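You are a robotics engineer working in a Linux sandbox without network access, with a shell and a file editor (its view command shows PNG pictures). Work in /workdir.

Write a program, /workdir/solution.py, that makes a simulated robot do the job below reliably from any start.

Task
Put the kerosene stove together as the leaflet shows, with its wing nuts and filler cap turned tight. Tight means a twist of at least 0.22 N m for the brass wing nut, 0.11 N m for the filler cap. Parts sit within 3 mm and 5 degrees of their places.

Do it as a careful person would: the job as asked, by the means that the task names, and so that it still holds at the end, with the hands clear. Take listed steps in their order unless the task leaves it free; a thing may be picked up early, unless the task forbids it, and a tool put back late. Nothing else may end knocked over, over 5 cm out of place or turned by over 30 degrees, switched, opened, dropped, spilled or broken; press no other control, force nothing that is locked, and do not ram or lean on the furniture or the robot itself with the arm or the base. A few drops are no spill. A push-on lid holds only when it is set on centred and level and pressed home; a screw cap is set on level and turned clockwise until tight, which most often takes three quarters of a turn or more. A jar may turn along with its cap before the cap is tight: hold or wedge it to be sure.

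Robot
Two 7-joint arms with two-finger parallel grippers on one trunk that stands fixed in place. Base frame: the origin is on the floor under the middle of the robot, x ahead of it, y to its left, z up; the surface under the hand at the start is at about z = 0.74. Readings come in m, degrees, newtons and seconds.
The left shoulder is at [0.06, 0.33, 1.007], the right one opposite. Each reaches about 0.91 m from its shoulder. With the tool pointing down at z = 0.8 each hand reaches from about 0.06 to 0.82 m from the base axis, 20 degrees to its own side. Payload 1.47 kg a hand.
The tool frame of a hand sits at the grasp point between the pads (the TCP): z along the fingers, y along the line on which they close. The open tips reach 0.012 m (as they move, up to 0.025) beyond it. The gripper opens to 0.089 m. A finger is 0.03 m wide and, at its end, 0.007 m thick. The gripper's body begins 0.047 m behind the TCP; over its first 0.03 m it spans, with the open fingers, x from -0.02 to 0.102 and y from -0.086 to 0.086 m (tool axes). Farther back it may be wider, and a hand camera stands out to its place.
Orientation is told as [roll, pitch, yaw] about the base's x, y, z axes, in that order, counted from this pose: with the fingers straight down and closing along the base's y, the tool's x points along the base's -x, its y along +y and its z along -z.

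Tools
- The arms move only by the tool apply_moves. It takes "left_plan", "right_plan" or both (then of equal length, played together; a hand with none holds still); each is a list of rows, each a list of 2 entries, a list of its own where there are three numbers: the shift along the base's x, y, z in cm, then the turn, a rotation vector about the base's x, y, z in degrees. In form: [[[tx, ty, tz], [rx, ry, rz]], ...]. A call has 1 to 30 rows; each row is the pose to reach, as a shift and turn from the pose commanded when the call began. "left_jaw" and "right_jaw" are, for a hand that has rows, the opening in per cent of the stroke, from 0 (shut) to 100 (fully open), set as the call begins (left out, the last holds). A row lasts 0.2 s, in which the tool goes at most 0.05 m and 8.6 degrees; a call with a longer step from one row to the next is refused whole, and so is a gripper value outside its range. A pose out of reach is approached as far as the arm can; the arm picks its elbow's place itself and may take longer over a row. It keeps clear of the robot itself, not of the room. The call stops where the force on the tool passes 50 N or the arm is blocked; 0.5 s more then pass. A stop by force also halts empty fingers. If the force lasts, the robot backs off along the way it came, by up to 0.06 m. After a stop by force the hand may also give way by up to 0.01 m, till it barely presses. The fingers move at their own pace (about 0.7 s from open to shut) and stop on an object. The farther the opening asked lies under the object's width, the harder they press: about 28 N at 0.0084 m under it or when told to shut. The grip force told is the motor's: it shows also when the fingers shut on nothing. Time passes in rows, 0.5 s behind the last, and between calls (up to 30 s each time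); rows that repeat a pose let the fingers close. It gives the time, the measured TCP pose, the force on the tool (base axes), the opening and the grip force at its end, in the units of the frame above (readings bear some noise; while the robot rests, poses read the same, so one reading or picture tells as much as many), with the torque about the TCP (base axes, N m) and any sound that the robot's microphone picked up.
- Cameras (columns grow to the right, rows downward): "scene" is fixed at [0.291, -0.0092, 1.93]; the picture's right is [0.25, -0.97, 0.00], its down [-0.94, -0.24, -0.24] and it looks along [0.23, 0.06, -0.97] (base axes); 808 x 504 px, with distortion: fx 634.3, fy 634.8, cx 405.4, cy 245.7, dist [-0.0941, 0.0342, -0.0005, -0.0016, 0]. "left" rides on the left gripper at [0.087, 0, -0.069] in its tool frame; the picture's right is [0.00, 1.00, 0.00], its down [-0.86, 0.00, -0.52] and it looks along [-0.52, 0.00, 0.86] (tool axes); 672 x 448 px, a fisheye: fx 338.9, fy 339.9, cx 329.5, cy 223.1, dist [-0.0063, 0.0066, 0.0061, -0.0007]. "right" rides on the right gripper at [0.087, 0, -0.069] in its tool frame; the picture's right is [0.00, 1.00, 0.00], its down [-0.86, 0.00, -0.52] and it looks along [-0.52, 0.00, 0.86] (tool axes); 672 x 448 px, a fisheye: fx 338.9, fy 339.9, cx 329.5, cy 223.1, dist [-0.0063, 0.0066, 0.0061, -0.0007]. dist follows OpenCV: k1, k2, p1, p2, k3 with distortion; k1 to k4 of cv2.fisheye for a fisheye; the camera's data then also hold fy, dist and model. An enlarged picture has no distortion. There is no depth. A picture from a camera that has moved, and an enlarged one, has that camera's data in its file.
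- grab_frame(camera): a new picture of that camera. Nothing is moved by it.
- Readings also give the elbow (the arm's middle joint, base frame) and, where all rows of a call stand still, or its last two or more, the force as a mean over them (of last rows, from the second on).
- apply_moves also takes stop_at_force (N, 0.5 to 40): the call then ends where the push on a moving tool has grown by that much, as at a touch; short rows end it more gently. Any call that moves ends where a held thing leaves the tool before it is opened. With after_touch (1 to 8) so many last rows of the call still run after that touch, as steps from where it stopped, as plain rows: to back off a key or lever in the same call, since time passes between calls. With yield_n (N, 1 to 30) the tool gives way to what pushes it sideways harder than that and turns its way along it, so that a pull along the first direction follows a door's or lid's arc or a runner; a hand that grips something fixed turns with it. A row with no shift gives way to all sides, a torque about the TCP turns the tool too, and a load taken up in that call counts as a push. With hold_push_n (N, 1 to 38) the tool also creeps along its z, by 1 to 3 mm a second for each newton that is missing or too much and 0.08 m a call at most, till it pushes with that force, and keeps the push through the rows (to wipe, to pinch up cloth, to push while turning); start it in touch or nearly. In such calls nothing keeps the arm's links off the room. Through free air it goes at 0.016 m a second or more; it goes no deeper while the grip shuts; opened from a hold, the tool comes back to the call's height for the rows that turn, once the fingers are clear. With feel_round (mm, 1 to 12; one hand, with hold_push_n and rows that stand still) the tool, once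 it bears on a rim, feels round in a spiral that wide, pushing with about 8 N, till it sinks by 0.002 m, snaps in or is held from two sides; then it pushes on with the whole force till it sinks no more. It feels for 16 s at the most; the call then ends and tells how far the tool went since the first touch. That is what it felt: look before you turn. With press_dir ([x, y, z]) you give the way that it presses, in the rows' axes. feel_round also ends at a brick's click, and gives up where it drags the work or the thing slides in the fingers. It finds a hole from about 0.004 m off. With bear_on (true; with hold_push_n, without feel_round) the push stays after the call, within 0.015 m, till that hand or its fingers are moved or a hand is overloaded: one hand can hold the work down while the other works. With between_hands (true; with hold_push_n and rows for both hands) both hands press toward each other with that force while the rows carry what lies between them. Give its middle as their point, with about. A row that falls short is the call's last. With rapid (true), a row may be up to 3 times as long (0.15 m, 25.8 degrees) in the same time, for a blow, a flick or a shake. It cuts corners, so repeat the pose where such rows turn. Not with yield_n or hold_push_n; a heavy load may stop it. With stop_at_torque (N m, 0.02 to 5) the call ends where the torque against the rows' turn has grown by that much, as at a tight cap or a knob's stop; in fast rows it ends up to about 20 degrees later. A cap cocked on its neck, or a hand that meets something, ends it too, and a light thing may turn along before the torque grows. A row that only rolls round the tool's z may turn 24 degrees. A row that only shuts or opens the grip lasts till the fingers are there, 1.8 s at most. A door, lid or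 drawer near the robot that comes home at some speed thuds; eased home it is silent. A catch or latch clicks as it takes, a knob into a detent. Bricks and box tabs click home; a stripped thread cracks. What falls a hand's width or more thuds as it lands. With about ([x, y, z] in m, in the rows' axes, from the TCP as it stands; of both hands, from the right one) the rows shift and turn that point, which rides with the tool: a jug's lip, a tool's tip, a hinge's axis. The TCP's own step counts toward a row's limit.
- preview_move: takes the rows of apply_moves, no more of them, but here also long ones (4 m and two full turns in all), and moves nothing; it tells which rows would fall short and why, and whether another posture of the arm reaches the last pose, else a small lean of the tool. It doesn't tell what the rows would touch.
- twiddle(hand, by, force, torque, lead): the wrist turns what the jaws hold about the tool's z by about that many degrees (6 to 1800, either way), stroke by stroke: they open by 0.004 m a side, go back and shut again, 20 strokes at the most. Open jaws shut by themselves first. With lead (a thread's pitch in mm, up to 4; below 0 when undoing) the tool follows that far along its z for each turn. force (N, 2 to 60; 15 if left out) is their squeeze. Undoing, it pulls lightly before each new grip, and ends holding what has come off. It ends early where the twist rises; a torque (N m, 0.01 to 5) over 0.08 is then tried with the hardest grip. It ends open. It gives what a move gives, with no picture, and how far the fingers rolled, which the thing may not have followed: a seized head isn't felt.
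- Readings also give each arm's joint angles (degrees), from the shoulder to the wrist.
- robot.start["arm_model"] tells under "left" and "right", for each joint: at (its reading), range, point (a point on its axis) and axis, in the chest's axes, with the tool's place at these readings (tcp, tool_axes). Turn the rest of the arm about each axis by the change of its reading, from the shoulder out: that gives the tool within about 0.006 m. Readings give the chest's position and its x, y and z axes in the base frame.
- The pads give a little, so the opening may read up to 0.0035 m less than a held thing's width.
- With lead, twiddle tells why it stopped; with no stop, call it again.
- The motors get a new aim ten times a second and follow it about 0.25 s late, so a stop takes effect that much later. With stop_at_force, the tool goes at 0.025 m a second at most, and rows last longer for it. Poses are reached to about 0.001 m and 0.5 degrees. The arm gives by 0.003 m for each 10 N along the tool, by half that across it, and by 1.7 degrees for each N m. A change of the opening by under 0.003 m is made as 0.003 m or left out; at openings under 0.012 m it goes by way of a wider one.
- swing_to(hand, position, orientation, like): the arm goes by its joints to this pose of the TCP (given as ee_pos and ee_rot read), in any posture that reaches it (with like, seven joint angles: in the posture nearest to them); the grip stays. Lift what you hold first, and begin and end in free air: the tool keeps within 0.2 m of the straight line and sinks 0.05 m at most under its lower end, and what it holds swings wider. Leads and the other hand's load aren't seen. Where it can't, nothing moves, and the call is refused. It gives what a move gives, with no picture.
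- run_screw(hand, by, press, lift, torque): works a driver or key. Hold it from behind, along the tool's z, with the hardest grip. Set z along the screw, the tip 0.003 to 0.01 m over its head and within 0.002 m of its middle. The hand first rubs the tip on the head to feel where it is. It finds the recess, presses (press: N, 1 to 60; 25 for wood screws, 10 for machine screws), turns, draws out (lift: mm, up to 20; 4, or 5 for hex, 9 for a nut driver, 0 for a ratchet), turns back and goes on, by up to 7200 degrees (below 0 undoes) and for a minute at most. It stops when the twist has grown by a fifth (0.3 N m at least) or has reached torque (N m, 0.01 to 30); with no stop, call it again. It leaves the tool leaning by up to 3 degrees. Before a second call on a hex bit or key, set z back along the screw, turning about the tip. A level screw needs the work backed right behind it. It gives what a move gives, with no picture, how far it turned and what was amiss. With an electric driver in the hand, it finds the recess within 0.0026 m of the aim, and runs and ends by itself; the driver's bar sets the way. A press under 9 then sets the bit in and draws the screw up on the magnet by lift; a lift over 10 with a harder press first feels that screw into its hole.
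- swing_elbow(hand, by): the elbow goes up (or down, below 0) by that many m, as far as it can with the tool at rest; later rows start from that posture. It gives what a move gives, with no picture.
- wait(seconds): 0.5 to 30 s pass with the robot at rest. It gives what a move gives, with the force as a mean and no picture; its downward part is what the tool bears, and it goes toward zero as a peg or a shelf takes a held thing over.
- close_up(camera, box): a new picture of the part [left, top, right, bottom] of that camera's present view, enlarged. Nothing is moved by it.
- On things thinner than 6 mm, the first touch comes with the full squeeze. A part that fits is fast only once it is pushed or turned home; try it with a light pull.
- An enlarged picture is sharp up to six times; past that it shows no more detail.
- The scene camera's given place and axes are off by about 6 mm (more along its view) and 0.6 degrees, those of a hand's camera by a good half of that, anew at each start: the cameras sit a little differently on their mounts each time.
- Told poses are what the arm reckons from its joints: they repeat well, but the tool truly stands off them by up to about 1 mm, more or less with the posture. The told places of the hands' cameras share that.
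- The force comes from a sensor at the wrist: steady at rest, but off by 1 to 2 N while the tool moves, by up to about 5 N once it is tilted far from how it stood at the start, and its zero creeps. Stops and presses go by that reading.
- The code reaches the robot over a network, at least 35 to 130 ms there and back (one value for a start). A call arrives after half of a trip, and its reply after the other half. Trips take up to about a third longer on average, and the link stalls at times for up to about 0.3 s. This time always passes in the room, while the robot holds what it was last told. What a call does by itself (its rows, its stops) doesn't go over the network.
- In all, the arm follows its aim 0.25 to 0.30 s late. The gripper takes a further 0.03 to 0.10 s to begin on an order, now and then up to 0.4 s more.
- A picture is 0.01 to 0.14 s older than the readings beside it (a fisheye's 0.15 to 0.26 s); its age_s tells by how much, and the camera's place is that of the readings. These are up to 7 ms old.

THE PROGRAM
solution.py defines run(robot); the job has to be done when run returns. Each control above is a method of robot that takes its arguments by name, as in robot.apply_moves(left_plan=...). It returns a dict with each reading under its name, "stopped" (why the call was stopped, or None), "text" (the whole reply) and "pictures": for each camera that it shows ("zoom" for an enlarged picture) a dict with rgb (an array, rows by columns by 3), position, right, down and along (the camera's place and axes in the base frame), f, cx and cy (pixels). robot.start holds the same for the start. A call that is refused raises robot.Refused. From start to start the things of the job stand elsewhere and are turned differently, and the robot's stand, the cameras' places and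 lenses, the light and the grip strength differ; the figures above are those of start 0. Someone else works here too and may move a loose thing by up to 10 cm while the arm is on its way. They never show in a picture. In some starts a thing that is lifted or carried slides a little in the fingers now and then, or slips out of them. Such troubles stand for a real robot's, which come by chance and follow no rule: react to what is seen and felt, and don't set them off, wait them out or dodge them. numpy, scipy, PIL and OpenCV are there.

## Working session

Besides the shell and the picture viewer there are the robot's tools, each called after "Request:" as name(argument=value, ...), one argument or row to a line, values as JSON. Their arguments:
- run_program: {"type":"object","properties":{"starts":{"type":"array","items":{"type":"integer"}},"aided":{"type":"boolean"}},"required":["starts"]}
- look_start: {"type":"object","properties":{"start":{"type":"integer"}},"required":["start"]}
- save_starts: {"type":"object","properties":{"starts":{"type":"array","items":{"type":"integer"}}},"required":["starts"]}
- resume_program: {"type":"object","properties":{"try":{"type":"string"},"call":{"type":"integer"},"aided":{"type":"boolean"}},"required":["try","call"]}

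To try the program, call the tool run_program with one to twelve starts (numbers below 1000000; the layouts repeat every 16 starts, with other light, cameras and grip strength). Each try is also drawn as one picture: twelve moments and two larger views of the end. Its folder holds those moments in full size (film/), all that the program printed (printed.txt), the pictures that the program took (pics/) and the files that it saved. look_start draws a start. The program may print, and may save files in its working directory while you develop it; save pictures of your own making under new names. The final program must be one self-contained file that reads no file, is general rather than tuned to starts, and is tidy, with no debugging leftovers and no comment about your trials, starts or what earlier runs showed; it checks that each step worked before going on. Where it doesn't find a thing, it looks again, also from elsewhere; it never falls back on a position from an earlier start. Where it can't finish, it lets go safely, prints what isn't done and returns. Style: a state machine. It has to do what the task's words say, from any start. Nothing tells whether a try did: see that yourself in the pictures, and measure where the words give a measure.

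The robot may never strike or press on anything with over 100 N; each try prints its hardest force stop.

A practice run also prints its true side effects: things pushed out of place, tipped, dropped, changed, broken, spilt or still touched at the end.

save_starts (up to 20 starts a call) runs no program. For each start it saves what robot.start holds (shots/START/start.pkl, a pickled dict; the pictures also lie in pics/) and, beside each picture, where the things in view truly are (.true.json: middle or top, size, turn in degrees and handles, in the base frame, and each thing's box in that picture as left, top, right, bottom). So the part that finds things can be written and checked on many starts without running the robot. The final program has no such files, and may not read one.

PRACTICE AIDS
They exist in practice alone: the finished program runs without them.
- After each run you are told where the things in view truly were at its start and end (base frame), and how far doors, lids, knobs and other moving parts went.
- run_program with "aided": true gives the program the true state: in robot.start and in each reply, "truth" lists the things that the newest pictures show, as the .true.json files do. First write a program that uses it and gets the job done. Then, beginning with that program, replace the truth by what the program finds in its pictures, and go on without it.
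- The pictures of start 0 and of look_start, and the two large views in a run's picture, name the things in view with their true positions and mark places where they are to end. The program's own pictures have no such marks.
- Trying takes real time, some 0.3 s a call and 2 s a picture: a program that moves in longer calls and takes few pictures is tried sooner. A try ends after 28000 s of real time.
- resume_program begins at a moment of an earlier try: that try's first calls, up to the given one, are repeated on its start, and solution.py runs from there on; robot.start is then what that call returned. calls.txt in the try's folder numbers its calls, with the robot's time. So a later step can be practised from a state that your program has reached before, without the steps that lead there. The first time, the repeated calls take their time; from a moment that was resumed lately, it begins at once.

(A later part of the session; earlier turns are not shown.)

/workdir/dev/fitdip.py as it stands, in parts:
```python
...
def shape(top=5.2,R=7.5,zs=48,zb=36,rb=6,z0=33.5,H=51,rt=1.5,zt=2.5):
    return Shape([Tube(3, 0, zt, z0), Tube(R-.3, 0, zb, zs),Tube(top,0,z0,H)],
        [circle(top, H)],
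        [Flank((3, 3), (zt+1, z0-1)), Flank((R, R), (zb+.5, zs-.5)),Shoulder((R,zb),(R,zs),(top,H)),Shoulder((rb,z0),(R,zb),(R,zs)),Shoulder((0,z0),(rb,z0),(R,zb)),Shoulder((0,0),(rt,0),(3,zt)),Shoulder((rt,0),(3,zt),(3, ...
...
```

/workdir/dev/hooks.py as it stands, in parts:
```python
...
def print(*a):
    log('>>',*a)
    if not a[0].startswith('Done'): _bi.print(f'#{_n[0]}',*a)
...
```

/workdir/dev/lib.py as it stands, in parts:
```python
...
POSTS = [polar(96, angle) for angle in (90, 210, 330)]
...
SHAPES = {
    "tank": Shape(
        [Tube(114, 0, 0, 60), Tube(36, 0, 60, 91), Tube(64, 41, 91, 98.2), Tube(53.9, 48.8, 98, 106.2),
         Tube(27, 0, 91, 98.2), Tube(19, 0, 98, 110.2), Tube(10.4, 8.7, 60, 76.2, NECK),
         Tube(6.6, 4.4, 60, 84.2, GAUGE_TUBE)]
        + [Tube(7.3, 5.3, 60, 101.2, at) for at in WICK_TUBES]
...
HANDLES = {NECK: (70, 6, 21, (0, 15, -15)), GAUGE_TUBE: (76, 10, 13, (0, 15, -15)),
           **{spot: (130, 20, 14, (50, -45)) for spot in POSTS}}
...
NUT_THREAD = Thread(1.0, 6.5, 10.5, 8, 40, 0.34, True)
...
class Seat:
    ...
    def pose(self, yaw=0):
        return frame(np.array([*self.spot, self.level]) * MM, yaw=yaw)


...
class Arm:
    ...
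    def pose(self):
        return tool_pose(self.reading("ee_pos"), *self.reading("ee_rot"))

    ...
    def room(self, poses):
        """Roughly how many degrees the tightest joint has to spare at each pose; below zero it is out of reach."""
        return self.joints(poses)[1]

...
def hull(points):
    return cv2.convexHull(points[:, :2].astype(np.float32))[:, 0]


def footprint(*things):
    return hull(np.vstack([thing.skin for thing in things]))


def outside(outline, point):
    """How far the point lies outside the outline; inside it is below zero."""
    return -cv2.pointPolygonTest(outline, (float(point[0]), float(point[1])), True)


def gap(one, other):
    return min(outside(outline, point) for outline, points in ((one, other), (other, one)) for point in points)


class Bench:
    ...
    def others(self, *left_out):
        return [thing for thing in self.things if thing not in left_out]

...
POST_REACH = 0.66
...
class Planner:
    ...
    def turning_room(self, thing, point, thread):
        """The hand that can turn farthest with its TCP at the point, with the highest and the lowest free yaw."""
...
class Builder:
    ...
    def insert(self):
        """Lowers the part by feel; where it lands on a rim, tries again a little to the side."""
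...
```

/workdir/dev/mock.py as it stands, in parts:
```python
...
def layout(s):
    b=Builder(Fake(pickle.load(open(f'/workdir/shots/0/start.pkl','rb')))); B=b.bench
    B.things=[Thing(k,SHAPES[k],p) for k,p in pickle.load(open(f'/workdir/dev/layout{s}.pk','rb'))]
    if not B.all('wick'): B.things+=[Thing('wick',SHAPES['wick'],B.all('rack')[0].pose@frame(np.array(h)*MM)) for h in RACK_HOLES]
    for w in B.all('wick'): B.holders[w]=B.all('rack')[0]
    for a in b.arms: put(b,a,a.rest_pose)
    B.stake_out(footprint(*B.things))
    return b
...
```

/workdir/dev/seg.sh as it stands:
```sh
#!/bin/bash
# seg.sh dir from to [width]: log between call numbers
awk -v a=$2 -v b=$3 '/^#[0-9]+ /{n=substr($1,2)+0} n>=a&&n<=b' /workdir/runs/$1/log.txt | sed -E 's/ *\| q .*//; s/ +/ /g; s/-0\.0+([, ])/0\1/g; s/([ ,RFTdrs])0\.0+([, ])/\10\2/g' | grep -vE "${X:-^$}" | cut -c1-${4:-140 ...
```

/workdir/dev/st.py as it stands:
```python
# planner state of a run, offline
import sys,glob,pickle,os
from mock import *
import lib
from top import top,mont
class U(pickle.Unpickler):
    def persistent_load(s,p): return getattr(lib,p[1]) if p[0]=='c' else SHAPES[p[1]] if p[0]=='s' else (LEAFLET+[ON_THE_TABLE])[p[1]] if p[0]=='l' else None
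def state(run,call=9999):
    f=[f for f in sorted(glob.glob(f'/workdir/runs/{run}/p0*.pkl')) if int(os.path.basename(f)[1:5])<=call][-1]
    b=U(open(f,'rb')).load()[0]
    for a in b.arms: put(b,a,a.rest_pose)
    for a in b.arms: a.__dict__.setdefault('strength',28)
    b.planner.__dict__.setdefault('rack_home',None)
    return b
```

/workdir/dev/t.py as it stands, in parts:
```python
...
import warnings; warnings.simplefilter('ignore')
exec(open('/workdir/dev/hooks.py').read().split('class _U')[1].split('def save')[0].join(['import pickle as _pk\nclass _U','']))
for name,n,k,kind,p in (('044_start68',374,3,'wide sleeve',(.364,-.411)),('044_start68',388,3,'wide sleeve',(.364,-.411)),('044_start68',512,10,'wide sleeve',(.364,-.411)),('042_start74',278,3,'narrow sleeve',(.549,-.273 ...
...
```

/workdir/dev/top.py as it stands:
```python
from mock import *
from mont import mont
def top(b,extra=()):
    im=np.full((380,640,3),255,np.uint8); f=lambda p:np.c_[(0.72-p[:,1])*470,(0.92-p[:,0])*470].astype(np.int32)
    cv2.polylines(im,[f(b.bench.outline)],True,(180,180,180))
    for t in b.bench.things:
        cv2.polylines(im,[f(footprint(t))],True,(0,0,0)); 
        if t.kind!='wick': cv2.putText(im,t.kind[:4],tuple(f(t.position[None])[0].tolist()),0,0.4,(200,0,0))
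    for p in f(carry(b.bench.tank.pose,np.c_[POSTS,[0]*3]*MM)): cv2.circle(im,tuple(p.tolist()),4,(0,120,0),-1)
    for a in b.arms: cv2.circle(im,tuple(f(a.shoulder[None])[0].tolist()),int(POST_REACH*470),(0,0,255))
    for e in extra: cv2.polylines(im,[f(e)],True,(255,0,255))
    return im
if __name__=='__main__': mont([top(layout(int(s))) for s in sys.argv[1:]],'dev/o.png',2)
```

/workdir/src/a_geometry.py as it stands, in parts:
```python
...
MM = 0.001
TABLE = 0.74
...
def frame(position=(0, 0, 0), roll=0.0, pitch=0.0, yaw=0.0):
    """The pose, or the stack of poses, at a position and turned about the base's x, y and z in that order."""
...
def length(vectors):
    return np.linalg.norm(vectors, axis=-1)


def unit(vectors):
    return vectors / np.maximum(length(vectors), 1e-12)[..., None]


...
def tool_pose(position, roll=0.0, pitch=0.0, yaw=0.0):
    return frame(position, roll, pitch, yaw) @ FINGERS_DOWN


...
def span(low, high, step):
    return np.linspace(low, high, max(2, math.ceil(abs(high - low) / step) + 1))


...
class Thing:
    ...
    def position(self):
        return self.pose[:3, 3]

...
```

View /tmp/m.jpg

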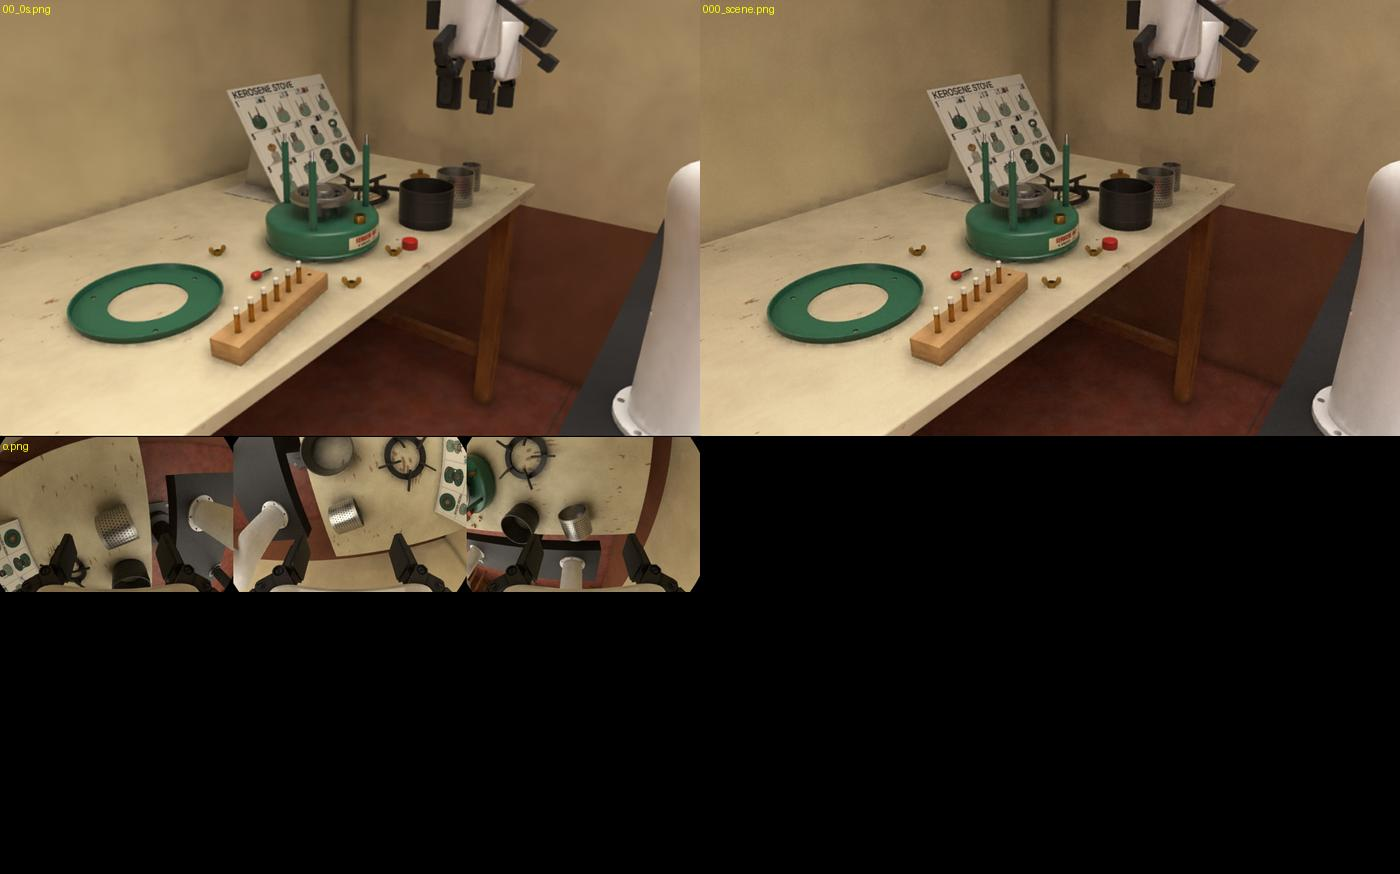

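```bash
cd /workdir/dev && cat > /tmp/t1.py <<'EOF'
import sys; sys.path.insert(0,'/workdir/dev')
from st import *
ims=[]
for s in (83,67,35):
    b=layout(s); self=b.planner
    tank = self.bench.tank
    middle = tank.position[:2]
    posts, stubs = (np.array(list(spots)) @ tank.pose[:2, :2].T * MM for spots in (POSTS, HANDLES))
    def farthest(shift):
        return np.min([length(middle + posts + shift - arm.shoulder[:2]) for arm in self.arms], 0).max()
    outlines = {thing: footprint(thing) for thing in self.bench.others(tank, *self.bench.holders)}
    base, options = footprint(tank), []
    for shift in np.array(list(itertools.product(span(-0.2, 0.04, 0.01), span(-0.16, 0.16, 0.01)))):
            if POST_REACH - 0.03 < farthest(shift) < POST_REACH and outside(self.bench.outline, middle + shift) < -0.03:
                lead = int(np.argmax(stubs @ shift))
                swing = (unit(stubs[lead]) - unit(shift)) * min(0.4 * length(shift), 0.06)
                end = hull(np.vstack([base + shift, base + shift + swing]))
                swept = hull(np.vstack([base, end]))
                blockers = [thing for thing, outline in outlines.items()
                            if gap(swept, outline) < 6 * MM or gap(end, outline) < min(0.03, gap(base, outline))]
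                cost = length(shift) + length(swing) + sum(0.02 + 3 * thing.shape.reach for thing in blockers)
                options.append((cost, shift, lead, swept, blockers))
    print(s)
    for c,shift,lead,_,bl in sorted(options,key=lambda o:o[0])[:9]: print('  ',round(c,3),shift,round(outside(self.bench.outline, middle + shift),3),round(farthest(shift),3),[t.kind for t in bl])
EOF
python /tmp/t1.py; grep -h 'errand tank' ../runs/04[25]*/log.txt | wc -l; for r in ../runs/045*; do echo $r $(grep -E 'errand|Done' $r/log.txt | grep -E 'RELAY|Done' | awk '{print $1=="errand"?$2:"."}' | tr '\n' ' '); done
```

```text
83
   0.358 [-0.13  0.  ] -0.05 0.656 ['cap', 'nut', 'nut']
   0.362 [-0.13 -0.01] -0.05 0.659 ['cap', 'nut', 'nut']
   0.362 [-0.13  0.01] -0.05 0.654 ['cap', 'nut', 'nut']
   0.368 [-0.14  0.  ] -0.04 0.647 ['cap', 'nut', 'nut']
   0.372 [-0.14 -0.01] -0.04 0.65 ['cap', 'nut', 'nut']
   0.372 [-0.14  0.01] -0.04 0.644 ['cap', 'nut', 'nut']
   0.378 [-0.15  0.  ] -0.03 0.637 ['cap', 'nut', 'nut']
   0.382 [-0.15  0.01] -0.03 0.634 ['cap', 'nut', 'nut']
   0.552 [-0.14 -0.04] -0.039 0.659 ['chimney', 'cap', 'nut']
67
   0.358 [-0.13  0.  ] -0.05 0.655 ['cap', 'nut', 'nut']
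   0.362 [-0.13 -0.01] -0.05 0.658 ['cap', 'nut', 'nut']
   0.362 [-0.13  0.01] -0.05 0.652 ['cap', 'nut', 'nut']
   0.368 [-0.14  0.  ] -0.04 0.645 ['cap', 'nut', 'nut']
   0.372 [-0.14 -0.01] -0.04 0.648 ['cap', 'nut', 'nut']
   0.372 [-0.14  0.01] -0.04 0.643 ['cap', 'nut', 'nut']
   0.552 [-0.14 -0.04] -0.039 0.658 ['chimney', 'cap', 'nut']
   0.617 [-0.14 -0.02] -0.04 0.651 ['chimney', 'cap', 'nut', 'nut']
   0.623 [-0.14 -0.03] -0.039 0.654 ['chimney', 'cap', 'nut', 'nut']
35
   0.358 [-0.13  0.  ] -0.05 0.656 ['cap', 'nut', 'nut']
   0.362 [-0.13 -0.01] -0.05 0.659 ['cap', 'nut', 'nut']
   0.362 [-0.13  0.01] -0.05 0.653 ['cap', 'nut', 'nut']
   0.368 [-0.14  0.  ] -0.04 0.646 ['cap', 'nut', 'nut']
   0.372 [-0.14 -0.01] -0.04 0.649 ['cap', 'nut', 'nut']
   0.372 [-0.14  0.01] -0.04 0.644 ['cap', 'nut', 'nut']
   0.617 [-0.14 -0.02] -0.04 0.652 ['chimney', 'cap', 'nut', 'nut']
   0.623 [-0.14 -0.03] -0.039 0.655 ['chimney', 'cap', 'nut', 'nut']
   0.629 [-0.14 -0.04] -0.039 0.659 ['chimney', 'cap', 'nut', 'nut']
17
../runs/045_start76 . . . . . . . . . . . . nut plate . . . . .
../runs/045_start77 . . . . . . . . . . . . nut nut tank nut plate . . . . .
../runs/045_start78 tank . . . . . . tank . . narrow . . . . nut nut plate . . . . .
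../runs/045_start79 . . . . . . . . . . . . plate . . . . .
../runs/045_start80 . . . . . . . . . . . . nut plate plate plate . . . . .
../runs/045_start81 . . . . . . dipstick dipstick dipstick . . . . . . nut plate . . . . .
../runs/045_start82 tank tank . . . . . . . . . .
../runs/045_start83 . . . . . . . . . spreader . . . nut .
../runs/045_start84 . . . . . . dipstick . . . . . . nut plate . . . . .
../runs/045_start85 . . . . . . rack . . . . . . nut nut plate . . . . .
../runs/045_start86 . . . . . . rack . . narrow narrow . . . . nut nut nut nut nut plate . . . nut nut nut nut nut nut nut nut nut nut . .
../runs/045_start87 nut nut nut nut nut tank tank . . . chimney cap tank . . . . . . . . . nut plate
```

```bash
cd /workdir/dev && cat > /tmp/t1.py <<'EOF'
import sys; sys.path.insert(0,'/workdir/dev')
from st import *
b=layout(83); b.bench.things=[]
for d in (0.66,0.67,0.68,0.69,0.70,0.71):
    th=Thing('nut',SHAPES['nut'],frame((0.06+d,0.33,TABLE+0.199)))
    try: print(d,b.planner.turning_room(th,th.position+(0,0,0.0375),NUT_THREAD)[1:], b.arms[0].room(tool_pose(th.position+(0,0,0.0375+0.04),yaw=180)))
    except Trouble as t: print(d,t)
EOF
python /tmp/t1.py; X='fit review|^== [^s]|look_at_guide|look_at_stove|jaw=100' ./seg.sh 045_start86 452 545 175
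```

```text
0.66 (np.float64(290.0), np.float64(70.0)) 1.9914254318556868
0.67 (np.float64(290.0), np.float64(70.0)) -1.6758960563713732
0.68 no hand has room to turn the nut
0.69 no hand has room to turn the nut
0.7 no hand has room to turn the nut
0.71 no hand has room to turn the nut
#454 t873 l2 P424.6,72.9,865.0 R0,-0.1,-3.9 F-0.4,0.2,-0.3 T-0.05,-0.07,0 w44.0/0
#455 t878 l20 force=4 P424.1,73.2,769.9 R0,-0.1,-3.8 F-0.1,0.2,-0.4 T-0.05,-0.04,0 w44.0/0
#456 t879 l1 jaw=0 P424.2,73.2,770.0 R0,-0.2,-3.8 F-0.6,0.7,2.1 T-0.03,-0.01,0 w33.5/28
#457 t881 l7 P423.4,73.0,864.9 R0,-0.1,-3.8 F-0.1,0.2,-0.7 T-0.05,-0.04,-0.01 w33.5/28
#458 t883 l13 P420.9,-12.2,865.4 R0.3,-0.2,39.3 F-0.3,0.2,-0.5 T-0.07,-0.03,-0.02 w0.0/23 the held thing left the to
>> Setback: the left hand was stopped on its way (stopped in row 6 (left hand): the held thing left the tool; the commanded pose is now the measured one).
#459 t884 l1 jaw=11.2 P420.7,-12.4,865.3 R0.3,-0.2,39.3 F-0.2,0.3,-0.4 T-0.05,-0.05,0 w9.9/0
#460 t886 l5 P421.0,-12.1,925.8 R0.2,-0.2,39.3 F-0.2,0.1,-0.2 T-0.04,-0.05,-0.01 w9.9/0
== seek plate real 1165
#461 t892 l28 P347.4,446.4,1159.6 R0.1,0.1,-158.1 F-0.3,0,-0.1 T-0.01,-0.05,0 w9.9/0
#462 t895 rswing_to P589.9,-331.3,1160.1 R0,0.1,-179.9 F0,-0.9,0.7 T0.11,-0.01,0.01 w22.3/0
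 search discover nut 0 [(0.42, '[430.3,13.3,740.0 | 0,0.0,80.2]')]
#469 t913 r20 P346.8,-446.0,1160.1 R-0.1,0.1,157.9 F0.1,-0.6,0.7 T0.10,0,0.00 w88.7/0
#470 t915 lswing_to P590.6,330.0,1160.3 R0,-0.1,179.9 F-0.2,0,0.0 T-0.02,-0.04,-0.02 w9.9/0
 find_lie confirm nut M(0.59,166) d-3.4,1.9,7.6 r34.8,90.2,-31.7 s0.1
 fit_on_table confirm nut M(0.82,132) d-0.1,-0.1,0 r-1.5,1.2,0.2 s-1.1
 fit_on_table confirm nut M(0.71,87) d1.0,0.7,0 r-3.4,3.4,1.4 s0.0
 errand nut left RELAY [399.7,-117.0,747.6 | 94.0,0,90.0] 8.0 1,10,49 -> 0,-0,90 cpu 2
#476 t934 l10 jaw=37.7 P435.4,11.8,860.2 R1.0,9.8,48.8 F0,-0.4,0.4 T0.03,-0.04,0.02 w34.1/0
 find_near fetch nut M(0.75,128) d0.2,0.4,-0.3 r-4.6,1.5,0.8 s0.3
#479 t935 l1 P436.8,12.8,860.7 R-1.2,14.0,48.9 F0.4,-0.7,1.0 T0.10,0.02,-0.01 w34.1/0
#480 t940 l20 force=4 P436.7,14.1,768.3 R-1.0,14.0,49.0 F-0.4,-0.8,1.8 T0.16,-0.03,0 w34.1/1 the force on the tool chan
>> Setback: the hand met something on its way down to the nut.
#481 t941 l1 jaw=49.6 P436.7,14.2,768.3 R-1.0,14.0,49.0 F-0.1,-1.1,1.1 T0.16,-0.05,0 w44.0/0
#482 t942 l5 P436.5,13.7,828.4 R-1.0,14.0,49.0 F-0.1,-0.7,0.8 T0.09,-0.06,0.02 w44.0/0
 errand nut left RELAY [412.4,-124.4,747.6 | 94.0,0,-150.0] 11.5 1,6,-131 -> -0,20,30 cpu 3
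#483 t952 l28 jaw=37.7 P435.4,12.7,863.5 R0.8,6.0,-130.6 F-0.5,0.4,-0.8 T-0.07,-0.10,-0.03 w34.1/0
 find_near fetch nut M(0.74,128) d-0.1,-0.6,-0.3 r-3.3,0.2,1.6 s-0.1
#486 t954 l1 P435.5,14.4,863.3 R2.6,3.3,-128.7 F-0.2,0.7,-0.9 T-0.10,-0.06,-0.03 w34.1/0
#487 t959 l20 force=4 P435.7,14.1,768.9 R2.6,3.2,-128.7 F-0.3,0.4,-0.6 T-0.06,-0.08,-0.01 w34.1/0
#488 t960 l1 jaw=0 P436.6,13.0,772.0 R2.8,3.2,-128.8 F-1.3,0.3,6.1 T-0.08,-0.05,-0.03 w9.3/28
>> Setback: the fingers didn't close on the nut as they should.
#489 t961 l1 jaw=21.7 P436.4,13.2,771.9 R2.8,3.1,-128.7 F-0.3,0.3,-0.6 T-0.06,-0.07,-0.02 w19.5/0
#490 t963 l4 P436.0,14.3,828.9 R2.9,3.1,-128.7 F-0.2,0.4,-0.6 T-0.07,-0.06,-0.02 w19.5/0
 errand nut right RELAY [415.5,-112.8,747.6 | 94.0,0,-60.0] 11.6 3,3,-129 -> -0,20,120 cpu 2
#491 t970 l22 P347.9,446.0,1159.5 R-0.2,0.1,-158.1 F0,0.2,-0.6 T-0.05,-0.03,-0.01 w19.5/0
#492 t972 rswing_to P590.4,-330.2,1160.4 R-0.3,0,179.9 F-0.1,-0.1,0.4 T0,-0.01,0.02 w88.7/0
#493 t976 r19 jaw=37.7 P435.9,14.5,863.7 R2.9,3.2,-128.9 F0.1,-0.6,0.2 T0.09,0.01,0.01 w34.1/0
 search review nut 0 [(0.39, '[431.1,-6.6,740.0 | 0,0,-85.1]')]
>> The nut stands elsewhere now.
 errand plate left RELAY [524.2,441.0,756.1 | 0.2,7.7,6.5] 1.6 0,-0,95 -> 8,-0,95 cpu 1
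#495 t983 r21 P347.1,-446.1,1160.0 R-0.1,0.2,158.0 F0.1,-0.6,0.2 T0.09,0.03,0.01 w34.1/0
#496 t985 lswing_to P590.8,329.9,1160.4 R0,0.1,179.9 F0.4,0.7,-0.7 T-0.11,0.03,0.01 w19.5/0
#497 t990 l20 jaw=20.2 P543.1,437.0,863.8 R-0.1,0.1,95.2 F-0.3,0.2,-0.2 T-0.05,-0.06,-0.01 w19.5/0
 find_near fetch plate M(0.77,382) d-0.8,-0.6,0 r0,-0.1,0.1 s0.2
#500 t991 l1 P542.7,435.6,863.6 R-0.2,0.1,95.2 F-0.3,0.4,-0.1 T-0.08,-0.07,0 w19.5/0
#501 t996 l20 force=4 P542.7,435.9,768.7 R-0.2,0.1,95.2 F-0.1,0.2,-0.3 T-0.05,-0.03,0 w19.5/0
#502 t997 l1 jaw=0 P543.0,435.8,768.8 R-0.5,0.1,95.1 F0.6,0,-0.5 T-0.07,-0.27,-0.05 w5.9/27
== slide plate real 1275
#503 t1004 l30 force=25 P444.4,432.2,814.0 R10.5,0.2,95.2 F0,-0.3,-0.3 T0.03,-0.22,-0.01 w5.6/27
#504 t1006 l9 force=25 P411.8,430.1,803.3 R7.2,0.2,95.1 F0.3,-2.1,4.0 T0.03,-0.18,0.05 w5.3/26
#505 t1008 l1 jaw=20.2 P411.7,430.4,803.3 R7.2,0.3,95.1 F-0.4,-0.2,0.2 T0,-0.09,0.02 w18.0/0
#506 t1009 l6 P410.3,430.0,896.3 R7.2,0.3,95.1 F-0.1,-0.1,0 T-0.02,-0.03,0.01 w18.0/0
 find_near slide plate M(0.72,370) d-1.3,0.2,0 r0,0,0.1 s0.1
 errand plate left seat 0.9 14,-7,-153 -> 17,0,110 cpu 1
#508 t1015 l16 jaw=89.9 P565.5,363.2,863.0 R14.2,-7.1,-153.3 F-0.2,-1.1,0.6 T0.15,-0.04,0.02 w80.0/0
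 find_near fetch plate M(0.88,378) d-0.2,0.2,0 r0,0.0,0.1 s0.4
#511 t1016 l1 P565.5,363.3,863.1 R14.2,-7.1,-153.4 F-0.2,-1.0,0.6 T0.14,-0.05,0.02 w80.0/0
#512 t1021 l20 force=4 P565.7,363.7,768.2 R14.1,-7.0,-153.3 F-0.5,-1.3,2.9 T0.21,-0.01,0.04 w80.0/1
#513 t1023 l1 jaw=0 P566.2,365.9,771.1 R14.0,-6.8,-152.9 F-1.0,1.3,6.4 T0.35,0.04,0.17 w58.9/28
#514 t1025 l7 P565.0,363.3,862.2 R14.6,-7.4,-153.3 F-0.1,-1.0,-1.8 T-0.06,-0.14,0.02 w58.9/28
#515 t1031 l26 P509.6,97.7,995.1 R17.0,0.2,110.4 F-0.2,-0.6,-1.9 T-0.04,0.13,0.01 w58.9/27
#517 t1032 l2 P509.7,97.7,991.2 R17.0,0.2,110.4 F-0.1,-0.4,-1.8 T-0.07,0.14,0.02 w58.9/28
 fit look_at_load plate M(0.53,114) d1.2,0.2,0 r0.3,0.1,0.3 s0.0
 best_fit look_at_load plate M(0.69,153) d1.5,-0.3,4.7 r-1.3,-1.4,-0.4 s0.1
#519 t1034 l1 P509.2,99.0,979.7 R15.6,1.8,110.1 F-0.3,-0.6,-2.1 T-0.03,0.14,0.01 w58.9/28
#520 t1036 l7 force=4 P509.6,99.4,967.5 R15.6,1.8,110.1 F-0.2,-0.5,-1.6 T-0.04,0.11,0.01 w58.9/27
#521 t1037 l2 force=4 P509.2,99.0,961.5 R15.6,1.8,110.1 F-0.1,-0.6,-1.7 T-0.02,0.14,0.01 w58.9/28
#522 t1038 l1 jaw=81.6 P509.8,99.1,962.6 R15.5,1.8,110.1 F-0.1,-0.5,0.9 T0.04,-0.08,0.02 w72.8/0
#523 t1039 l3 P509.1,99.4,994.8 R15.5,1.8,110.1 F0.2,-0.7,0.8 T0.06,-0.03,0 w72.8/0
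 fit shows_seated plate M(0.74,235) d-0.4,-1.0,-0.2 r-0.1,-0.5,-0.1 s0.1
>> Done: plate.
 errand nut left seat 2.7 -0,10,30 -> -0,10,180 cpu 2
#525 t1045 l17 jaw=29.2 P393.9,-31.6,863.9 R0,10.1,29.9 F-0.1,-0.2,0.8 T0.01,-0.06,0.01 w26.4/0
 search review nut 0 [(0.53, '[434.7,4.1,740.0 | 0,0,80.9]')]
>> The nut stands elsewhere now.
 errand nut left seat 2.7 -0,10,30 -> -0,10,180 cpu 1
#527 t1048 l2 jaw=29.2 P394.2,-31.6,864.2 R0,10.1,29.9 F-0.3,-0.1,0.5 T-0.02,-0.09,0.02 w26.4/0
 find_near fetch nut M(0.94,176) d0.4,-0.5,0 r0,0.0,0.1 s0.3
#530 t1049 l1 P394.6,-32.5,864.0 R0,10.1,29.9 F-0.2,-0.3,0.4 T0,-0.07,0.02 w26.4/0
#531 t1054 l20 force=4 P394.9,-32.0,769.3 R-0.1,10.1,29.9 F-0.3,-0.4,0.7 T0.02,-0.09,0.02 w26.4/0
#532 t1055 l1 jaw=0 P394.8,-32.0,769.2 R-0.1,10.1,29.9 F-0.3,-0.3,0.7 T0,-0.09,0.02 w14.3/28
#533 t1057 l7 P395.0,-31.9,864.3 R-0.1,10.1,29.9 F-0.2,-0.2,0.5 T-0.01,-0.06,0.02 w14.3/28
#534 t1063 l25 P687.8,128.1,1005.2 R-0.1,10.3,179.7 F-0.2,0.4,-0.8 T-0.08,-0.08,-0.03 w14.3/28
#536 t1064 l2 P688.0,127.8,1002.2 R-0.1,10.3,-179.8 F-0.4,0.7,-0.7 T-0.13,-0.08,-0.04 w14.3/28
 fit look_at_load nut M(0.93,152) d-0.1,0,-0.1 r0.3,-0.2,0 s0.1
#538 t1066 l2 P687.6,127.7,986.9 R0.4,10.5,-179.7 F-0.5,0.5,-0.7 T-0.10,-0.11,-0.03 w14.3/28
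#539 t1068 l7 force=4 P687.5,127.7,978.7 R0.3,10.4,-179.7 F-0.3,0.5,-0.6 T-0.09,-0.07,-0.04 w14.3/28 the force on the tool chan
#540 t1068 l1 P687.6,128.0,987.0 R0.4,10.5,-179.7 F-0.5,0.4,-0.5 T-0.08,-0.11,-0.05 w14.3/28
#541 t1069 l1 P685.0,128.0,986.3 R0.3,10.4,-179.7 F-0.3,0.5,-0.9 T-0.09,-0.10,-0.04 w14.3/28
#542 t1072 l7 force=4 P686.4,127.8,978.2 R-0.1,10.6,-179.8 F3.0,-0.1,-1.9 T-0.11,-0.14,-0.04 w14.3/28 the force on the tool chan
#543 t1072 l1 P685.0,128.0,987.3 R0,10.5,-179.8 F-0.5,0.6,-0.3 T-0.11,-0.09,-0.04 w14.3/28
#544 t1073 l1 P687.4,128.0,987.0 R0.2,10.0,-179.8 F-0.4,0.4,-0.8 T-0.08,-0.10,-0.02 w14.3/28
#545 t1075 l7 force=4 P687.7,128.3,975.5 R0.2,10.1,-179.8 F-0.3,0.5,-0.7 T-0.09,-0.07,-0.03 w14.3/28
```

```bash
cd /workdir/dev && X='fit review|^== [^s]|look_at_guide|look_at_stove|jaw=100|swing_to|,11[56][0-9]\.[0-9] R' ./seg.sh 045_start86 628 660 150 | grep -vE 'torque=' | head -30; echo ......; X='fit review|^== [^s]|look_at_guide|look_at_stove|jaw=100|swing_to|,11[56][0-9]\.[0-9] R|[lr]1 P' ./seg.sh 045_start86 778 895 150 | sed -E 's/ T[-0-9.,]+//'
```

```text
#628 t1246 l1 jaw=44.9 P686.0,128.0,968.6 R0.2,0.1,155.7 F-0.4,0.3,0.3 T-0.10,-0.07,0.01 w39.7/0
#629 t1248 l3 P686.6,128.5,1008.7 R-0.1,0,155.7 F-0.4,0.4,0.1 T-0.10,-0.09,0.01 w40.0/0
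>> Done: nut.
 errand nut left seat 1.7 -0,0,81 -> -0,0,120 cpu 0
#630 t1252 l15 jaw=29.2 P434.5,4.1,862.2 R-0.1,0.1,80.8 F-0.4,0.4,0.3 T-0.10,-0.08,0.01 w25.7/0
 search review nut 0 [(0.44, '[434.5,9.0,740.0 | 0,0,-26.2]')]
 find_near fetch nut M(0.26,41) d-4.6,-3.9,0 r0,0.0,20.8 s-1.0
>> Setback: the nut isn't where it was.
#633 t1254 l1 jaw=40.1 P434.7,4.1,862.6 R-0.2,0.1,80.8 F-0.3,0.3,0.2 T-0.09,-0.07,0.02 w35.7/0
#634 t1255 l5 P435.4,4.8,922.2 R-0.2,0.1,80.8 F-0.3,0.3,0.2 T-0.09,-0.06,0.01 w35.7/0
== seek nut real 1826
 search discover nut 0 [(0.43, '[434.2,8.4,740.0 | 0,0,32.0]')]
 find_lie confirm nut M(0.69,206) d-6.2,-0.7,7.8 r62.4,72.0,4.1 s0.2
 fit_on_table confirm nut M(0.79,107) d0.6,-0.5,-0.1 r-0.3,-0.6,-0.6 s-0.2
 fit_on_table confirm nut M(0.82,137) d0.2,0.2,0 r-0.5,0.5,-0.1 s0.1
 errand nut left seat 2.7 0,-0,-54 -> -0,0,120 cpu 0
#645 t1285 l26 jaw=29.2 P420.7,149.4,1005.6 R-0.1,0,-103.8 F-0.5,0.2,0 T-0.06,-0.11,0.02 w25.7/0
#646 t1288 l11 jaw=29.2 P410.3,197.7,861.9 R0,0.2,-54.7 F-0.3,0.2,0.4 T-0.07,-0.09,0.01 w25.7/0
 find_near fetch nut M(0.95,174) d0.5,0.5,0 r0,0,2.6 s-0.4
#649 t1289 l1 P411.3,198.1,861.8 R0,0.1,-51.9 F-0.3,0.4,0.2 T-0.10,-0.08,0.01 w25.7/0
#650 t1294 l20 force=4 P411.0,198.1,767.1 R0,0.1,-52.0 F-0.4,0.2,0.2 T-0.07,-0.08,0 w25.7/0
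#651 t1295 l1 jaw=0 P411.1,198.0,767.2 R0.1,0.1,-52.0 F-0.3,0.3,0.3 T-0.08,-0.09,0.01 w14.3/28
#652 t1297 l7 P410.3,197.7,862.4 R0,0.1,-52.0 F-0.4,0.3,-0.1 T-0.09,-0.09,0.01 w14.3/28
#653 t1304 l30 P541.9,210.2,1003.3 R0,0.2,120.3 F-0.3,0.3,0.2 T-0.09,-0.07,0.01 w14.3/28
#655 t1305 l2 P542.2,211.6,1000.0 R-0.1,0.2,119.3 F-0.4,0.1,0.2 T-0.06,-0.10,0.01 w14.3/28
 fit look_at_load nut M(0.95,172) d0.1,0,0.2 r0,-0.3,0 s-0.5
#657 t1307 l2 P541.6,212.7,984.5 R0.1,0.6,119.3 F-0.5,0.3,0 T-0.10,-0.10,0.01 w14.3/28
#658 t1309 l7 force=4 P542.2,212.6,972.3 R0.1,0.6,119.3 F-0.4,0.1,-0.1 T-0.06,-0.09,0.01 w14.3/28
#659 t1310 l4 force=4 P541.7,212.5,966.5 R0,0.6,119.3 F-0.3,0,0.5 T-0.05,-0.07,0.01 w14.3/28 the force on the tool chan
#660 t1311 l1 jaw=25.3 P541.7,212.5,966.4 R0,0.6,119.3 F-0.3,0.1,0.3 T-0.05,-0.08,0.01 w22.3/0
......
#778 t1588 r24 jaw=52.8 P404.8,-38.0,863.5 R0,-14.8,-60.0 F0.2,-0.9,0.6 w46.8/0
 find_near fetch nut M(0.81,128) d1.6,0.5,0 r-8.4,12.0,-0.4 s-1.0
 errand nut left RELAY [403.3,-34.7,747.6 | 94.0,0,-120.0] 9.6 -1,5,30 -> 0,-10,60 cpu 5
#783 t1608 l28 jaw=37.7 P410.9,-41.7,863.3 R-1.3,4.5,29.7 F-0.5,-0.1,0.6 w33.5/0
 find_near fetch nut M(0.73,124) d0.7,0.1,-0.3 r1.6,1.1,-0.1 s-0.2
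#787 t1614 l20 force=4 P412.3,-41.6,768.0 R0.4,4.9,29.8 F-0.6,-0.1,0.6 w33.5/0
#788 t1616 l1 jaw=0 P412.4,-41.7,768.2 R0.4,4.8,29.8 F-0.4,-0.2,0.9 w18.3/28
#789 t1617 l7 P412.8,-41.8,828.7 R0.3,4.8,29.9 F-0.4,-0.2,0.8 w0.0/23 the held thing left the to
>> Setback: the nut didn't come up with the hand.
#790 t1618 l1 jaw=11.2 P412.6,-41.8,828.6 R0.4,4.8,29.8 F-0.6,-0.3,0.6 w9.9/0
#791 t1620 l5 P412.7,-42.0,889.3 R0.3,4.8,29.8 F-0.4,-0.4,0.4 w9.9/0
== seek nut real 2540
 search discover nut 0 [(0.4, '[406.4,-43.7,740.0 | 0,0,66.5]')]
 find_lie confirm nut M(0.78,222) d1.8,-3.8,7.3 r-88.1,67.2,89.2 s-0.2
 fit_on_table confirm nut M(0.85,137) d0,0,0.0 r-0.6,1.1,-0.1 s-1.4
 fit_on_table confirm nut M(0.76,93) d0,-0.1,0 r-0.6,1.2,0.9 s-0.6
 errand nut left RELAY [388.6,-50.9,747.6 | 94.0,0,60.0] 10.0 -1,-5,25 -> 0,10,-120 cpu 3
#808 t1670 l28 jaw=37.7 P402.8,-39.7,862.9 R-1.2,-4.6,25.2 F-0.6,0.2,0.1 w34.1/0
 find_near fetch nut M(0.73,122) d0.5,0.9,-0.4 r3.4,-1.8,0.9 s-0.7
#812 t1676 l20 force=4 P403.4,-40.6,767.5 R1.0,-7.7,25.7 F-0.6,0.2,-0.2 w34.1/0
#813 t1677 l1 jaw=0 P403.5,-40.8,767.9 R0.9,-7.8,25.7 F-0.3,-0.2,0.4 w18.3/28
#814 t1679 l7 P402.8,-40.8,863.3 R1.3,-7.8,25.7 F-0.6,0.5,-0.4 w18.3/28
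#815 t1685 l25 P394.5,-56.9,862.7 R-0.1,8.7,-136.0 F-0.6,0.6,-0.4 w18.3/29
#816 t1686 l3 P394.2,-58.9,862.6 R-0.4,10.1,-120.3 F-0.6,0.6,-0.7 w18.3/28
 fit look_at_load nut M(0.73,112) d-0.1,-0.2,-0.2 r0.6,1.2,-0.3 s0.3
 best_fit look_at_load nut M(0.76,116) d-0.6,-0.3,0.7 r0.4,1.6,0 s-1.2
#818 t1688 l6 P394.4,-58.4,774.1 R0.4,8.9,-120.2 F-0.7,0.7,-0.2 w18.3/27
#819 t1690 l5 force=4 P394.4,-58.7,767.8 R0.3,8.9,-120.2 F-0.3,0.5,-0.1 w18.3/28 the force on the tool chan
#820 t1691 l1 jaw=28.7 P394.4,-58.6,767.7 R0.3,8.9,-120.2 F-0.7,0.6,-0.4 w25.7/0
#821 t1693 l5 P394.4,-58.8,828.2 R0.3,8.9,-120.2 F-0.5,0.7,-0.3 w25.7/0
 errand nut left RELAY [398.8,-55.2,744.4 | 20.0,0,-90.0] 10.5 0,-15,150 -> -0,59,-0 cpu 0
#822 t1696 l13 jaw=52.8 P401.3,-57.8,863.5 R0.1,-14.9,149.6 F-0.4,0.1,0.2 w46.5/0
 find_near fetch nut M(0.80,127) d-0.8,-1.1,-0.1 r10.1,-5.1,1.7 s-0.7
#825 t1698 l2 P399.7,-61.6,863.0 R-11.5,-15.3,154.6 F-0.3,1.3,-0.4 w46.5/0
#826 t1703 l20 force=4 P399.3,-62.3,772.0 R-11.6,-15.3,154.6 F-0.2,1.0,0.1 w46.5/0 the force on the tool chan
>> Setback: the hand met something on its way down to the nut.
#827 t1704 l1 jaw=63.5 P399.2,-62.3,772.0 R-11.6,-15.3,154.6 F-0.5,0.9,-0.4 w56.4/0
#828 t1705 l5 P398.7,-62.6,832.3 R-11.6,-15.2,154.6 F-0.4,0.9,-0.4 w56.4/0
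 errand nut left RELAY [400.2,-37.8,747.6 | 94.0,0,-150.0] 8.7 -0,11,-118 -> 0,-0,30 cpu 2
#829 t1711 l13 jaw=37.7 P393.0,-59.1,860.8 R-0.4,11.3,-118.3 F-0.6,0.7,-0.8 w33.5/0
 find_near fetch nut M(0.68,114) d0.6,-0.3,-0.4 r0.3,-3.0,-1.5 s-0.3
#833 t1717 l20 force=4 P393.2,-59.8,768.7 R2.0,13.0,-119.2 F-0.5,1.1,0.1 w33.5/0 the force on the tool chan
>> Setback: the hand met something on its way down to the nut.
#834 t1718 l1 jaw=48.9 P393.1,-59.7,768.6 R2.0,13.0,-119.2 F-0.6,1.0,-0.8 w43.7/0
#835 t1720 l4 P392.6,-59.6,828.8 R2.1,13.0,-119.2 F-0.7,0.7,-0.9 w43.7/0
 errand nut left RELAY [403.3,-34.7,747.6 | 94.0,0,-120.0] 10.3 -2,-3,60 -> 0,10,-120 cpu 3
#836 t1727 l24 jaw=37.7 P394.3,-56.9,863.1 R-1.9,-2.7,60.3 F-0.5,0.2,-0.1 w33.5/0
 find_near fetch nut M(0.77,125) d0.5,1.1,-0.2 r3.4,-3.2,-1.5 s-0.3
#840 t1734 l20 force=4 P393.5,-57.4,767.8 R-3.0,-7.5,58.9 F-0.6,0,0.7 w33.5/0
#841 t1735 l1 jaw=0 P393.4,-57.1,768.2 R-2.9,-7.5,58.9 F-1.1,1.3,1.0 w18.3/28
#842 t1737 l7 P393.5,-56.8,862.9 R-3.0,-7.5,58.9 F-0.6,0.4,-0.6 w18.3/28
#843 t1742 l24 P394.8,-34.4,862.5 R0,10.2,-120.0 F-0.8,0.7,-0.7 w18.3/28
 fit look_at_load nut M(0.72,111) d-0.3,0.4,-0.3 r-1.6,0.8,0.5 s-0.5
 best_fit look_at_load nut M(0.73,114) d-0.5,0.2,0 r0.8,2.4,2.2 s-1.3
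#845 t1745 l6 P394.4,-33.1,774.0 R-1.1,9.1,-119.3 F-0.8,0.7,-0.6 w18.3/28
#846 t1746 l5 force=4 P394.7,-33.1,768.3 R-1.1,9.1,-119.3 F-0.6,0.6,-0.7 w18.3/28 the force on the tool chan
#847 t1748 l1 jaw=28.7 P394.7,-33.0,768.3 R-1.1,9.1,-119.3 F-0.7,0.5,-0.7 w25.7/0
#848 t1749 l5 P394.5,-32.8,828.5 R-1.1,9.1,-119.3 F-0.7,0.6,-0.9 w25.7/0
 errand nut right RELAY [398.4,-31.9,744.4 | 20.0,0,-120.0] 10.7 0,45,150 -> 0,-29,150 cpu 0
#851 t1762 r18 jaw=52.8 P386.2,-25.5,863.5 R0,45.0,150.1 F1.1,-1.5,1.0 w46.8/0
 find_near fetch nut M(0.75,130) d-0.5,-1.3,-0.5 r6.0,-0.2,0.6 s-0.9
#855 t1769 r20 force=4 P385.9,-28.8,769.6 R-6.9,42.1,145.8 F1.2,-1.6,2.0 w46.8/0 the force on the tool chan
#856 t1770 r1 jaw=0 P385.8,-28.7,770.1 R-7.1,41.8,145.6 F0.6,-2.1,4.2 w33.5/28
#857 t1772 r7 P385.9,-28.3,864.4 R-7.1,41.7,145.6 F0.8,-1.2,0.8 w33.5/28
#858 t1774 r10 P412.0,-40.2,864.4 R0,-29.2,149.7 F0,-1.0,0.3 w33.5/28
 fit look_at_load nut M(0.62,87) d0.7,0.1,0.3 r-0.3,2.2,0.1 s-0.7
 best_fit look_at_load nut M(0.73,95) d-1.5,0,2.5 r0.3,3.8,0.2 s-1.1
#860 t1777 r6 P412.4,-39.5,774.4 R-0.2,-31.5,150.0 F-0.5,-0.9,0.3 w33.5/28
#861 t1778 r5 force=4 P412.6,-40.2,769.0 R-0.2,-31.5,149.9 F-0.2,-1.0,1.1 w33.5/28 the force on the tool chan
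#862 t1780 r1 jaw=47.2 P412.5,-40.2,769.0 R-0.2,-31.5,149.9 F-0.2,-0.9,0.5 w41.8/0
#863 t1781 r4 P412.5,-40.3,828.9 R-0.2,-31.4,149.9 F-0.4,-0.9,0.5 w41.8/0
== seek nut real 2727
 search discover nut 0 [(0.31, '[399.9,-31.0,740.0 | 0,0.0,47.3]')]
 find_lie confirm nut M(0.87,281) d-0.4,0.2,-0.2 r0,0,0.9 s-1.6
 fit_on_table confirm nut M(0.92,158) d0.2,0.2,0 r0,0,-0.1 s-0.5
 fit_on_table confirm nut M(0.90,136) d-0.1,-0.1,0 r0,0.0,0.2 s-0.7
 errand nut left seat 1.1 0,-0,48 -> -0,-0,59 cpu 0
#877 t1820 l25 jaw=29.2 P399.5,-31.1,861.8 R0,-0.1,48.3 F-0.7,-0.2,0.2 w25.7/0
 find_near fetch nut M(0.90,166) d0.4,0.4,0 r0,0,-0.3 s0.3
#881 t1826 l20 force=4 P400.2,-30.4,766.7 R0,-0.1,47.8 F-0.4,0,0.2 w25.7/0
#882 t1828 l1 jaw=0 P400.4,-30.2,766.6 R0,-0.1,47.8 F-0.5,-0.1,0 w14.3/28
#883 t1830 l7 P399.5,-30.3,862.5 R0,-0.1,47.8 F-0.7,0,-0.2 w14.3/28
#884 t1832 l9 P541.8,45.7,1002.8 R-0.2,-0.4,59.4 F-0.6,-0.1,-0.2 w14.3/28
#886 t1834 l2 P540.7,44.5,999.1 R-0.2,-0.4,59.3 F-0.7,0,0.1 w14.3/28
 fit look_at_load nut M(0.93,165) d0.1,0.3,0 r-0.2,0.1,0.1 s0.3
#888 t1835 l2 P542.2,46.3,983.8 R-0.2,-0.4,59.3 F-0.6,0.1,0 w14.3/28
#889 t1837 l7 force=4 P542.5,46.5,976.5 R-0.2,-0.4,59.3 F-0.7,-0.1,0 w14.3/28 the force on the tool chan
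#892 t1841 l7 force=4 P542.3,47.2,976.5 R-0.6,-0.1,59.8 F-1.1,-0.4,0 w14.3/28 the force on the tool chan
#895 t1844 l7 force=4 P541.2,45.3,976.6 R-0.2,-0.4,59.8 F-0.7,0.7,0.2 w14.3/28 the force on the tool chan
```

```bash
cd /workdir/dev && X='fit review|^== [^s]|jaw=100|swing_to|,11[56][0-9]\.[0-9] R|[lr]1 P' ./seg.sh 045_start86 884 948 150 | sed -E 's/ T[-0-9.,]+//; s/the force on the tool chan/TOUCH/'; cat pecks.py | head -20; python pecks.py 045 2>&1 | tail -20
```

```text
#884 t1832 l9 P541.8,45.7,1002.8 R-0.2,-0.4,59.4 F-0.6,-0.1,-0.2 w14.3/28
 fit look_at_stove tank M(0.60,409) d-0.3,-0.7,0 r0,0.0,0.1 s0.2
#886 t1834 l2 P540.7,44.5,999.1 R-0.2,-0.4,59.3 F-0.7,0,0.1 w14.3/28
 fit look_at_load nut M(0.93,165) d0.1,0.3,0 r-0.2,0.1,0.1 s0.3
 fit look_at_guide tank M(1.00,42) d0.6,1.7,0 r0,0,0 s-0.0
#888 t1835 l2 P542.2,46.3,983.8 R-0.2,-0.4,59.3 F-0.6,0.1,0 w14.3/28
#889 t1837 l7 force=4 P542.5,46.5,976.5 R-0.2,-0.4,59.3 F-0.7,-0.1,0 w14.3/28 TOUCH
#892 t1841 l7 force=4 P542.3,47.2,976.5 R-0.6,-0.1,59.8 F-1.1,-0.4,0 w14.3/28 TOUCH
#895 t1844 l7 force=4 P541.2,45.3,976.6 R-0.2,-0.4,59.8 F-0.7,0.7,0.2 w14.3/28 TOUCH
#898 t1848 l7 force=4 P541.2,46.6,974.8 R-0.2,0.1,59.2 F0,-0.7,-0.2 w14.3/28 TOUCH
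#901 t1852 l7 force=4 P542.4,45.7,975.9 R-0.4,-0.3,59.7 F-0.9,0.5,-0.3 w14.3/28 TOUCH
#904 t1856 l7 force=4 P540.7,46.1,976.5 R-0.5,-0.3,59.7 F-0.6,0.2,0.1 w14.3/28 TOUCH
#907 t1860 l7 force=4 P542.9,46.2,976.8 R-0.4,-0.3,59.7 F-1.0,0.2,0.1 w14.3/28 TOUCH
#910 t1863 l7 force=4 P541.9,48.8,977.8 R-0.2,-0.2,59.7 F-0.6,0.1,0.4 w14.3/28 TOUCH
#913 t1867 l7 force=4 P541.8,44.0,977.5 R-0.2,-0.2,59.7 F-0.5,0.2,0.6 w14.3/28 TOUCH
#916 t1871 l7 force=4 P539.4,44.3,977.7 R-0.2,-0.2,59.2 F-0.7,-0.2,0.6 w14.3/28 TOUCH
#919 t1874 l7 force=4 P544.1,48.1,977.7 R-0.2,-0.2,59.7 F-0.6,0.1,0.7 w14.3/28 TOUCH
#922 t1878 l7 force=4 P540.6,46.8,976.6 R-0.8,-0.2,59.8 F-0.2,-0.3,0.3 w14.3/28 TOUCH
#925 t1882 l7 force=4 P543.5,45.3,977.3 R0,-0.1,59.7 F-1.0,0.4,0.4 w14.3/28 TOUCH
#928 t1886 l7 force=4 P543.8,49.9,977.7 R-0.3,-0.5,59.2 F-0.6,0,0.7 w14.3/28 TOUCH
#931 t1889 l7 force=4 P539.6,41.9,977.7 R-0.4,0.1,59.7 F-0.8,0,0.7 w14.3/28 TOUCH
>> Setback: the nut doesn't go into its place.
#933 t1892 l5 P539.7,42.0,1044.6 R-0.3,-0.1,59.7 F-0.7,0,0.1 w14.3/28
#934 t1893 l3 P541.4,46.6,1002.7 R-0.4,-0.6,59.7 F-0.8,0,-0.1 w14.3/28
 fit look_at_stove tank M(0.66,443) d-0.4,-0.9,0 r0,0,0 s0.3
#936 t1894 l2 P541.2,45.9,999.4 R-0.4,-0.5,59.7 F-0.8,0.2,0.1 w14.3/28
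 fit look_at_load nut M(0.95,171) d0,0.1,0 r-0.6,-0.5,-0.1 s0.1
 fit look_at_guide tank M(0.98,41) d0.6,1.2,0 r0,0,0 s-0.0
#938 t1896 l2 P542.2,47.0,984.0 R-0.6,0.3,59.7 F-0.6,-0.1,0.2 w14.3/28
#939 t1898 l7 force=4 P541.8,47.3,971.6 R-0.6,0.3,59.6 F-0.6,0,0.2 w14.3/28
#940 t1899 l4 force=4 P541.7,46.6,965.8 R-0.6,0.3,59.6 F-0.5,-0.1,0.5 w14.3/28 TOUCH
#941 t1900 l1 jaw=25.3 P541.7,46.6,965.8 R-0.6,0.3,59.6 F-0.6,0.1,0.3 w22.3/0
#942 t1901 l3 P541.4,46.7,999.6 R-0.6,0.3,59.6 F-0.9,0.1,0.3 w22.3/0
 fit look_at_guide tank M(0.93,27) d-0.5,0.1,0 r0,0,0 s-0.0
 fit shows_seated nut M(0.99,172) d0.1,-0.2,-0.2 r0,0.1,0.1 s0.2
#944 t1903 l4 jaw=44.9 P541.2,46.5,999.7 R-0.3,-0.2,79.4 F-1.0,0.1,0.2 w39.7/0
 fit look_at_stove tank M(0.66,634) d0,-1.6,0 r0,0,0.1 s0.4
 fit look_at_guide tank M(0.84,41) d0,1.3,0 r0,0,0 s0.0
 best_fit look_at_screw nut M(0.88,126) d0.2,0,-0.2 r0,-0.1,0.2 s-0.1
#947 t1910 l26 jaw=44.9 P541.2,46.9,998.8 R-0.2,-0.2,-100.8 F-0.5,-0.1,0.3 w39.7/0
 fit look_at_stove tank M(0.65,681) d-0.1,-0.5,0 r0,0,-0.1 s0.2
 fit look_at_guide tank M(0.76,22) d0.4,-0.1,0 r0,0.0,0 s-0.0
 best_fit look_at_screw nut M(0.85,122) d0.1,-0.1,-0.3 r0,0,0.2 s-0.1
import sys,re,glob
for d in sys.argv[2:]:
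    L=open(d+'/log.txt').read().splitlines(); out=[]; cur=None; ins=False; n=0
    for l in L:
        m=re.match(r'#(\d+)',l)
        if m: n=int(m[1])
        if 'look_at_load' in l and re.search(sys.argv[1],l):
            m=re.search(r'look_at_load (\w+).*M\(([\d.]+),\d+\) d(\S+) r(\S+)',l)
            if l.strip().startswith('fit'): cur=[n,m[1][:4],float(m[2]),'',0,m[3]]
            elif float(m[2])>cur[2]+0.1: cur[3]=f' SLID{m[3]}/{m[4].split(",")[1]}'
        if l.startswith('=='):
            if ins and cur: out.append(f'{cur[0]}{cur[1][0]}:{cur[4]}{cur[3]}'+(f'({cur[5]})' if cur[4] and not cur[3] else '')); cur=None
            ins=l.startswith('== insert')
        if ins and cur and 'force on the tool' in l: cur[4]+=1
    print(d[5:],' '.join(out))
```

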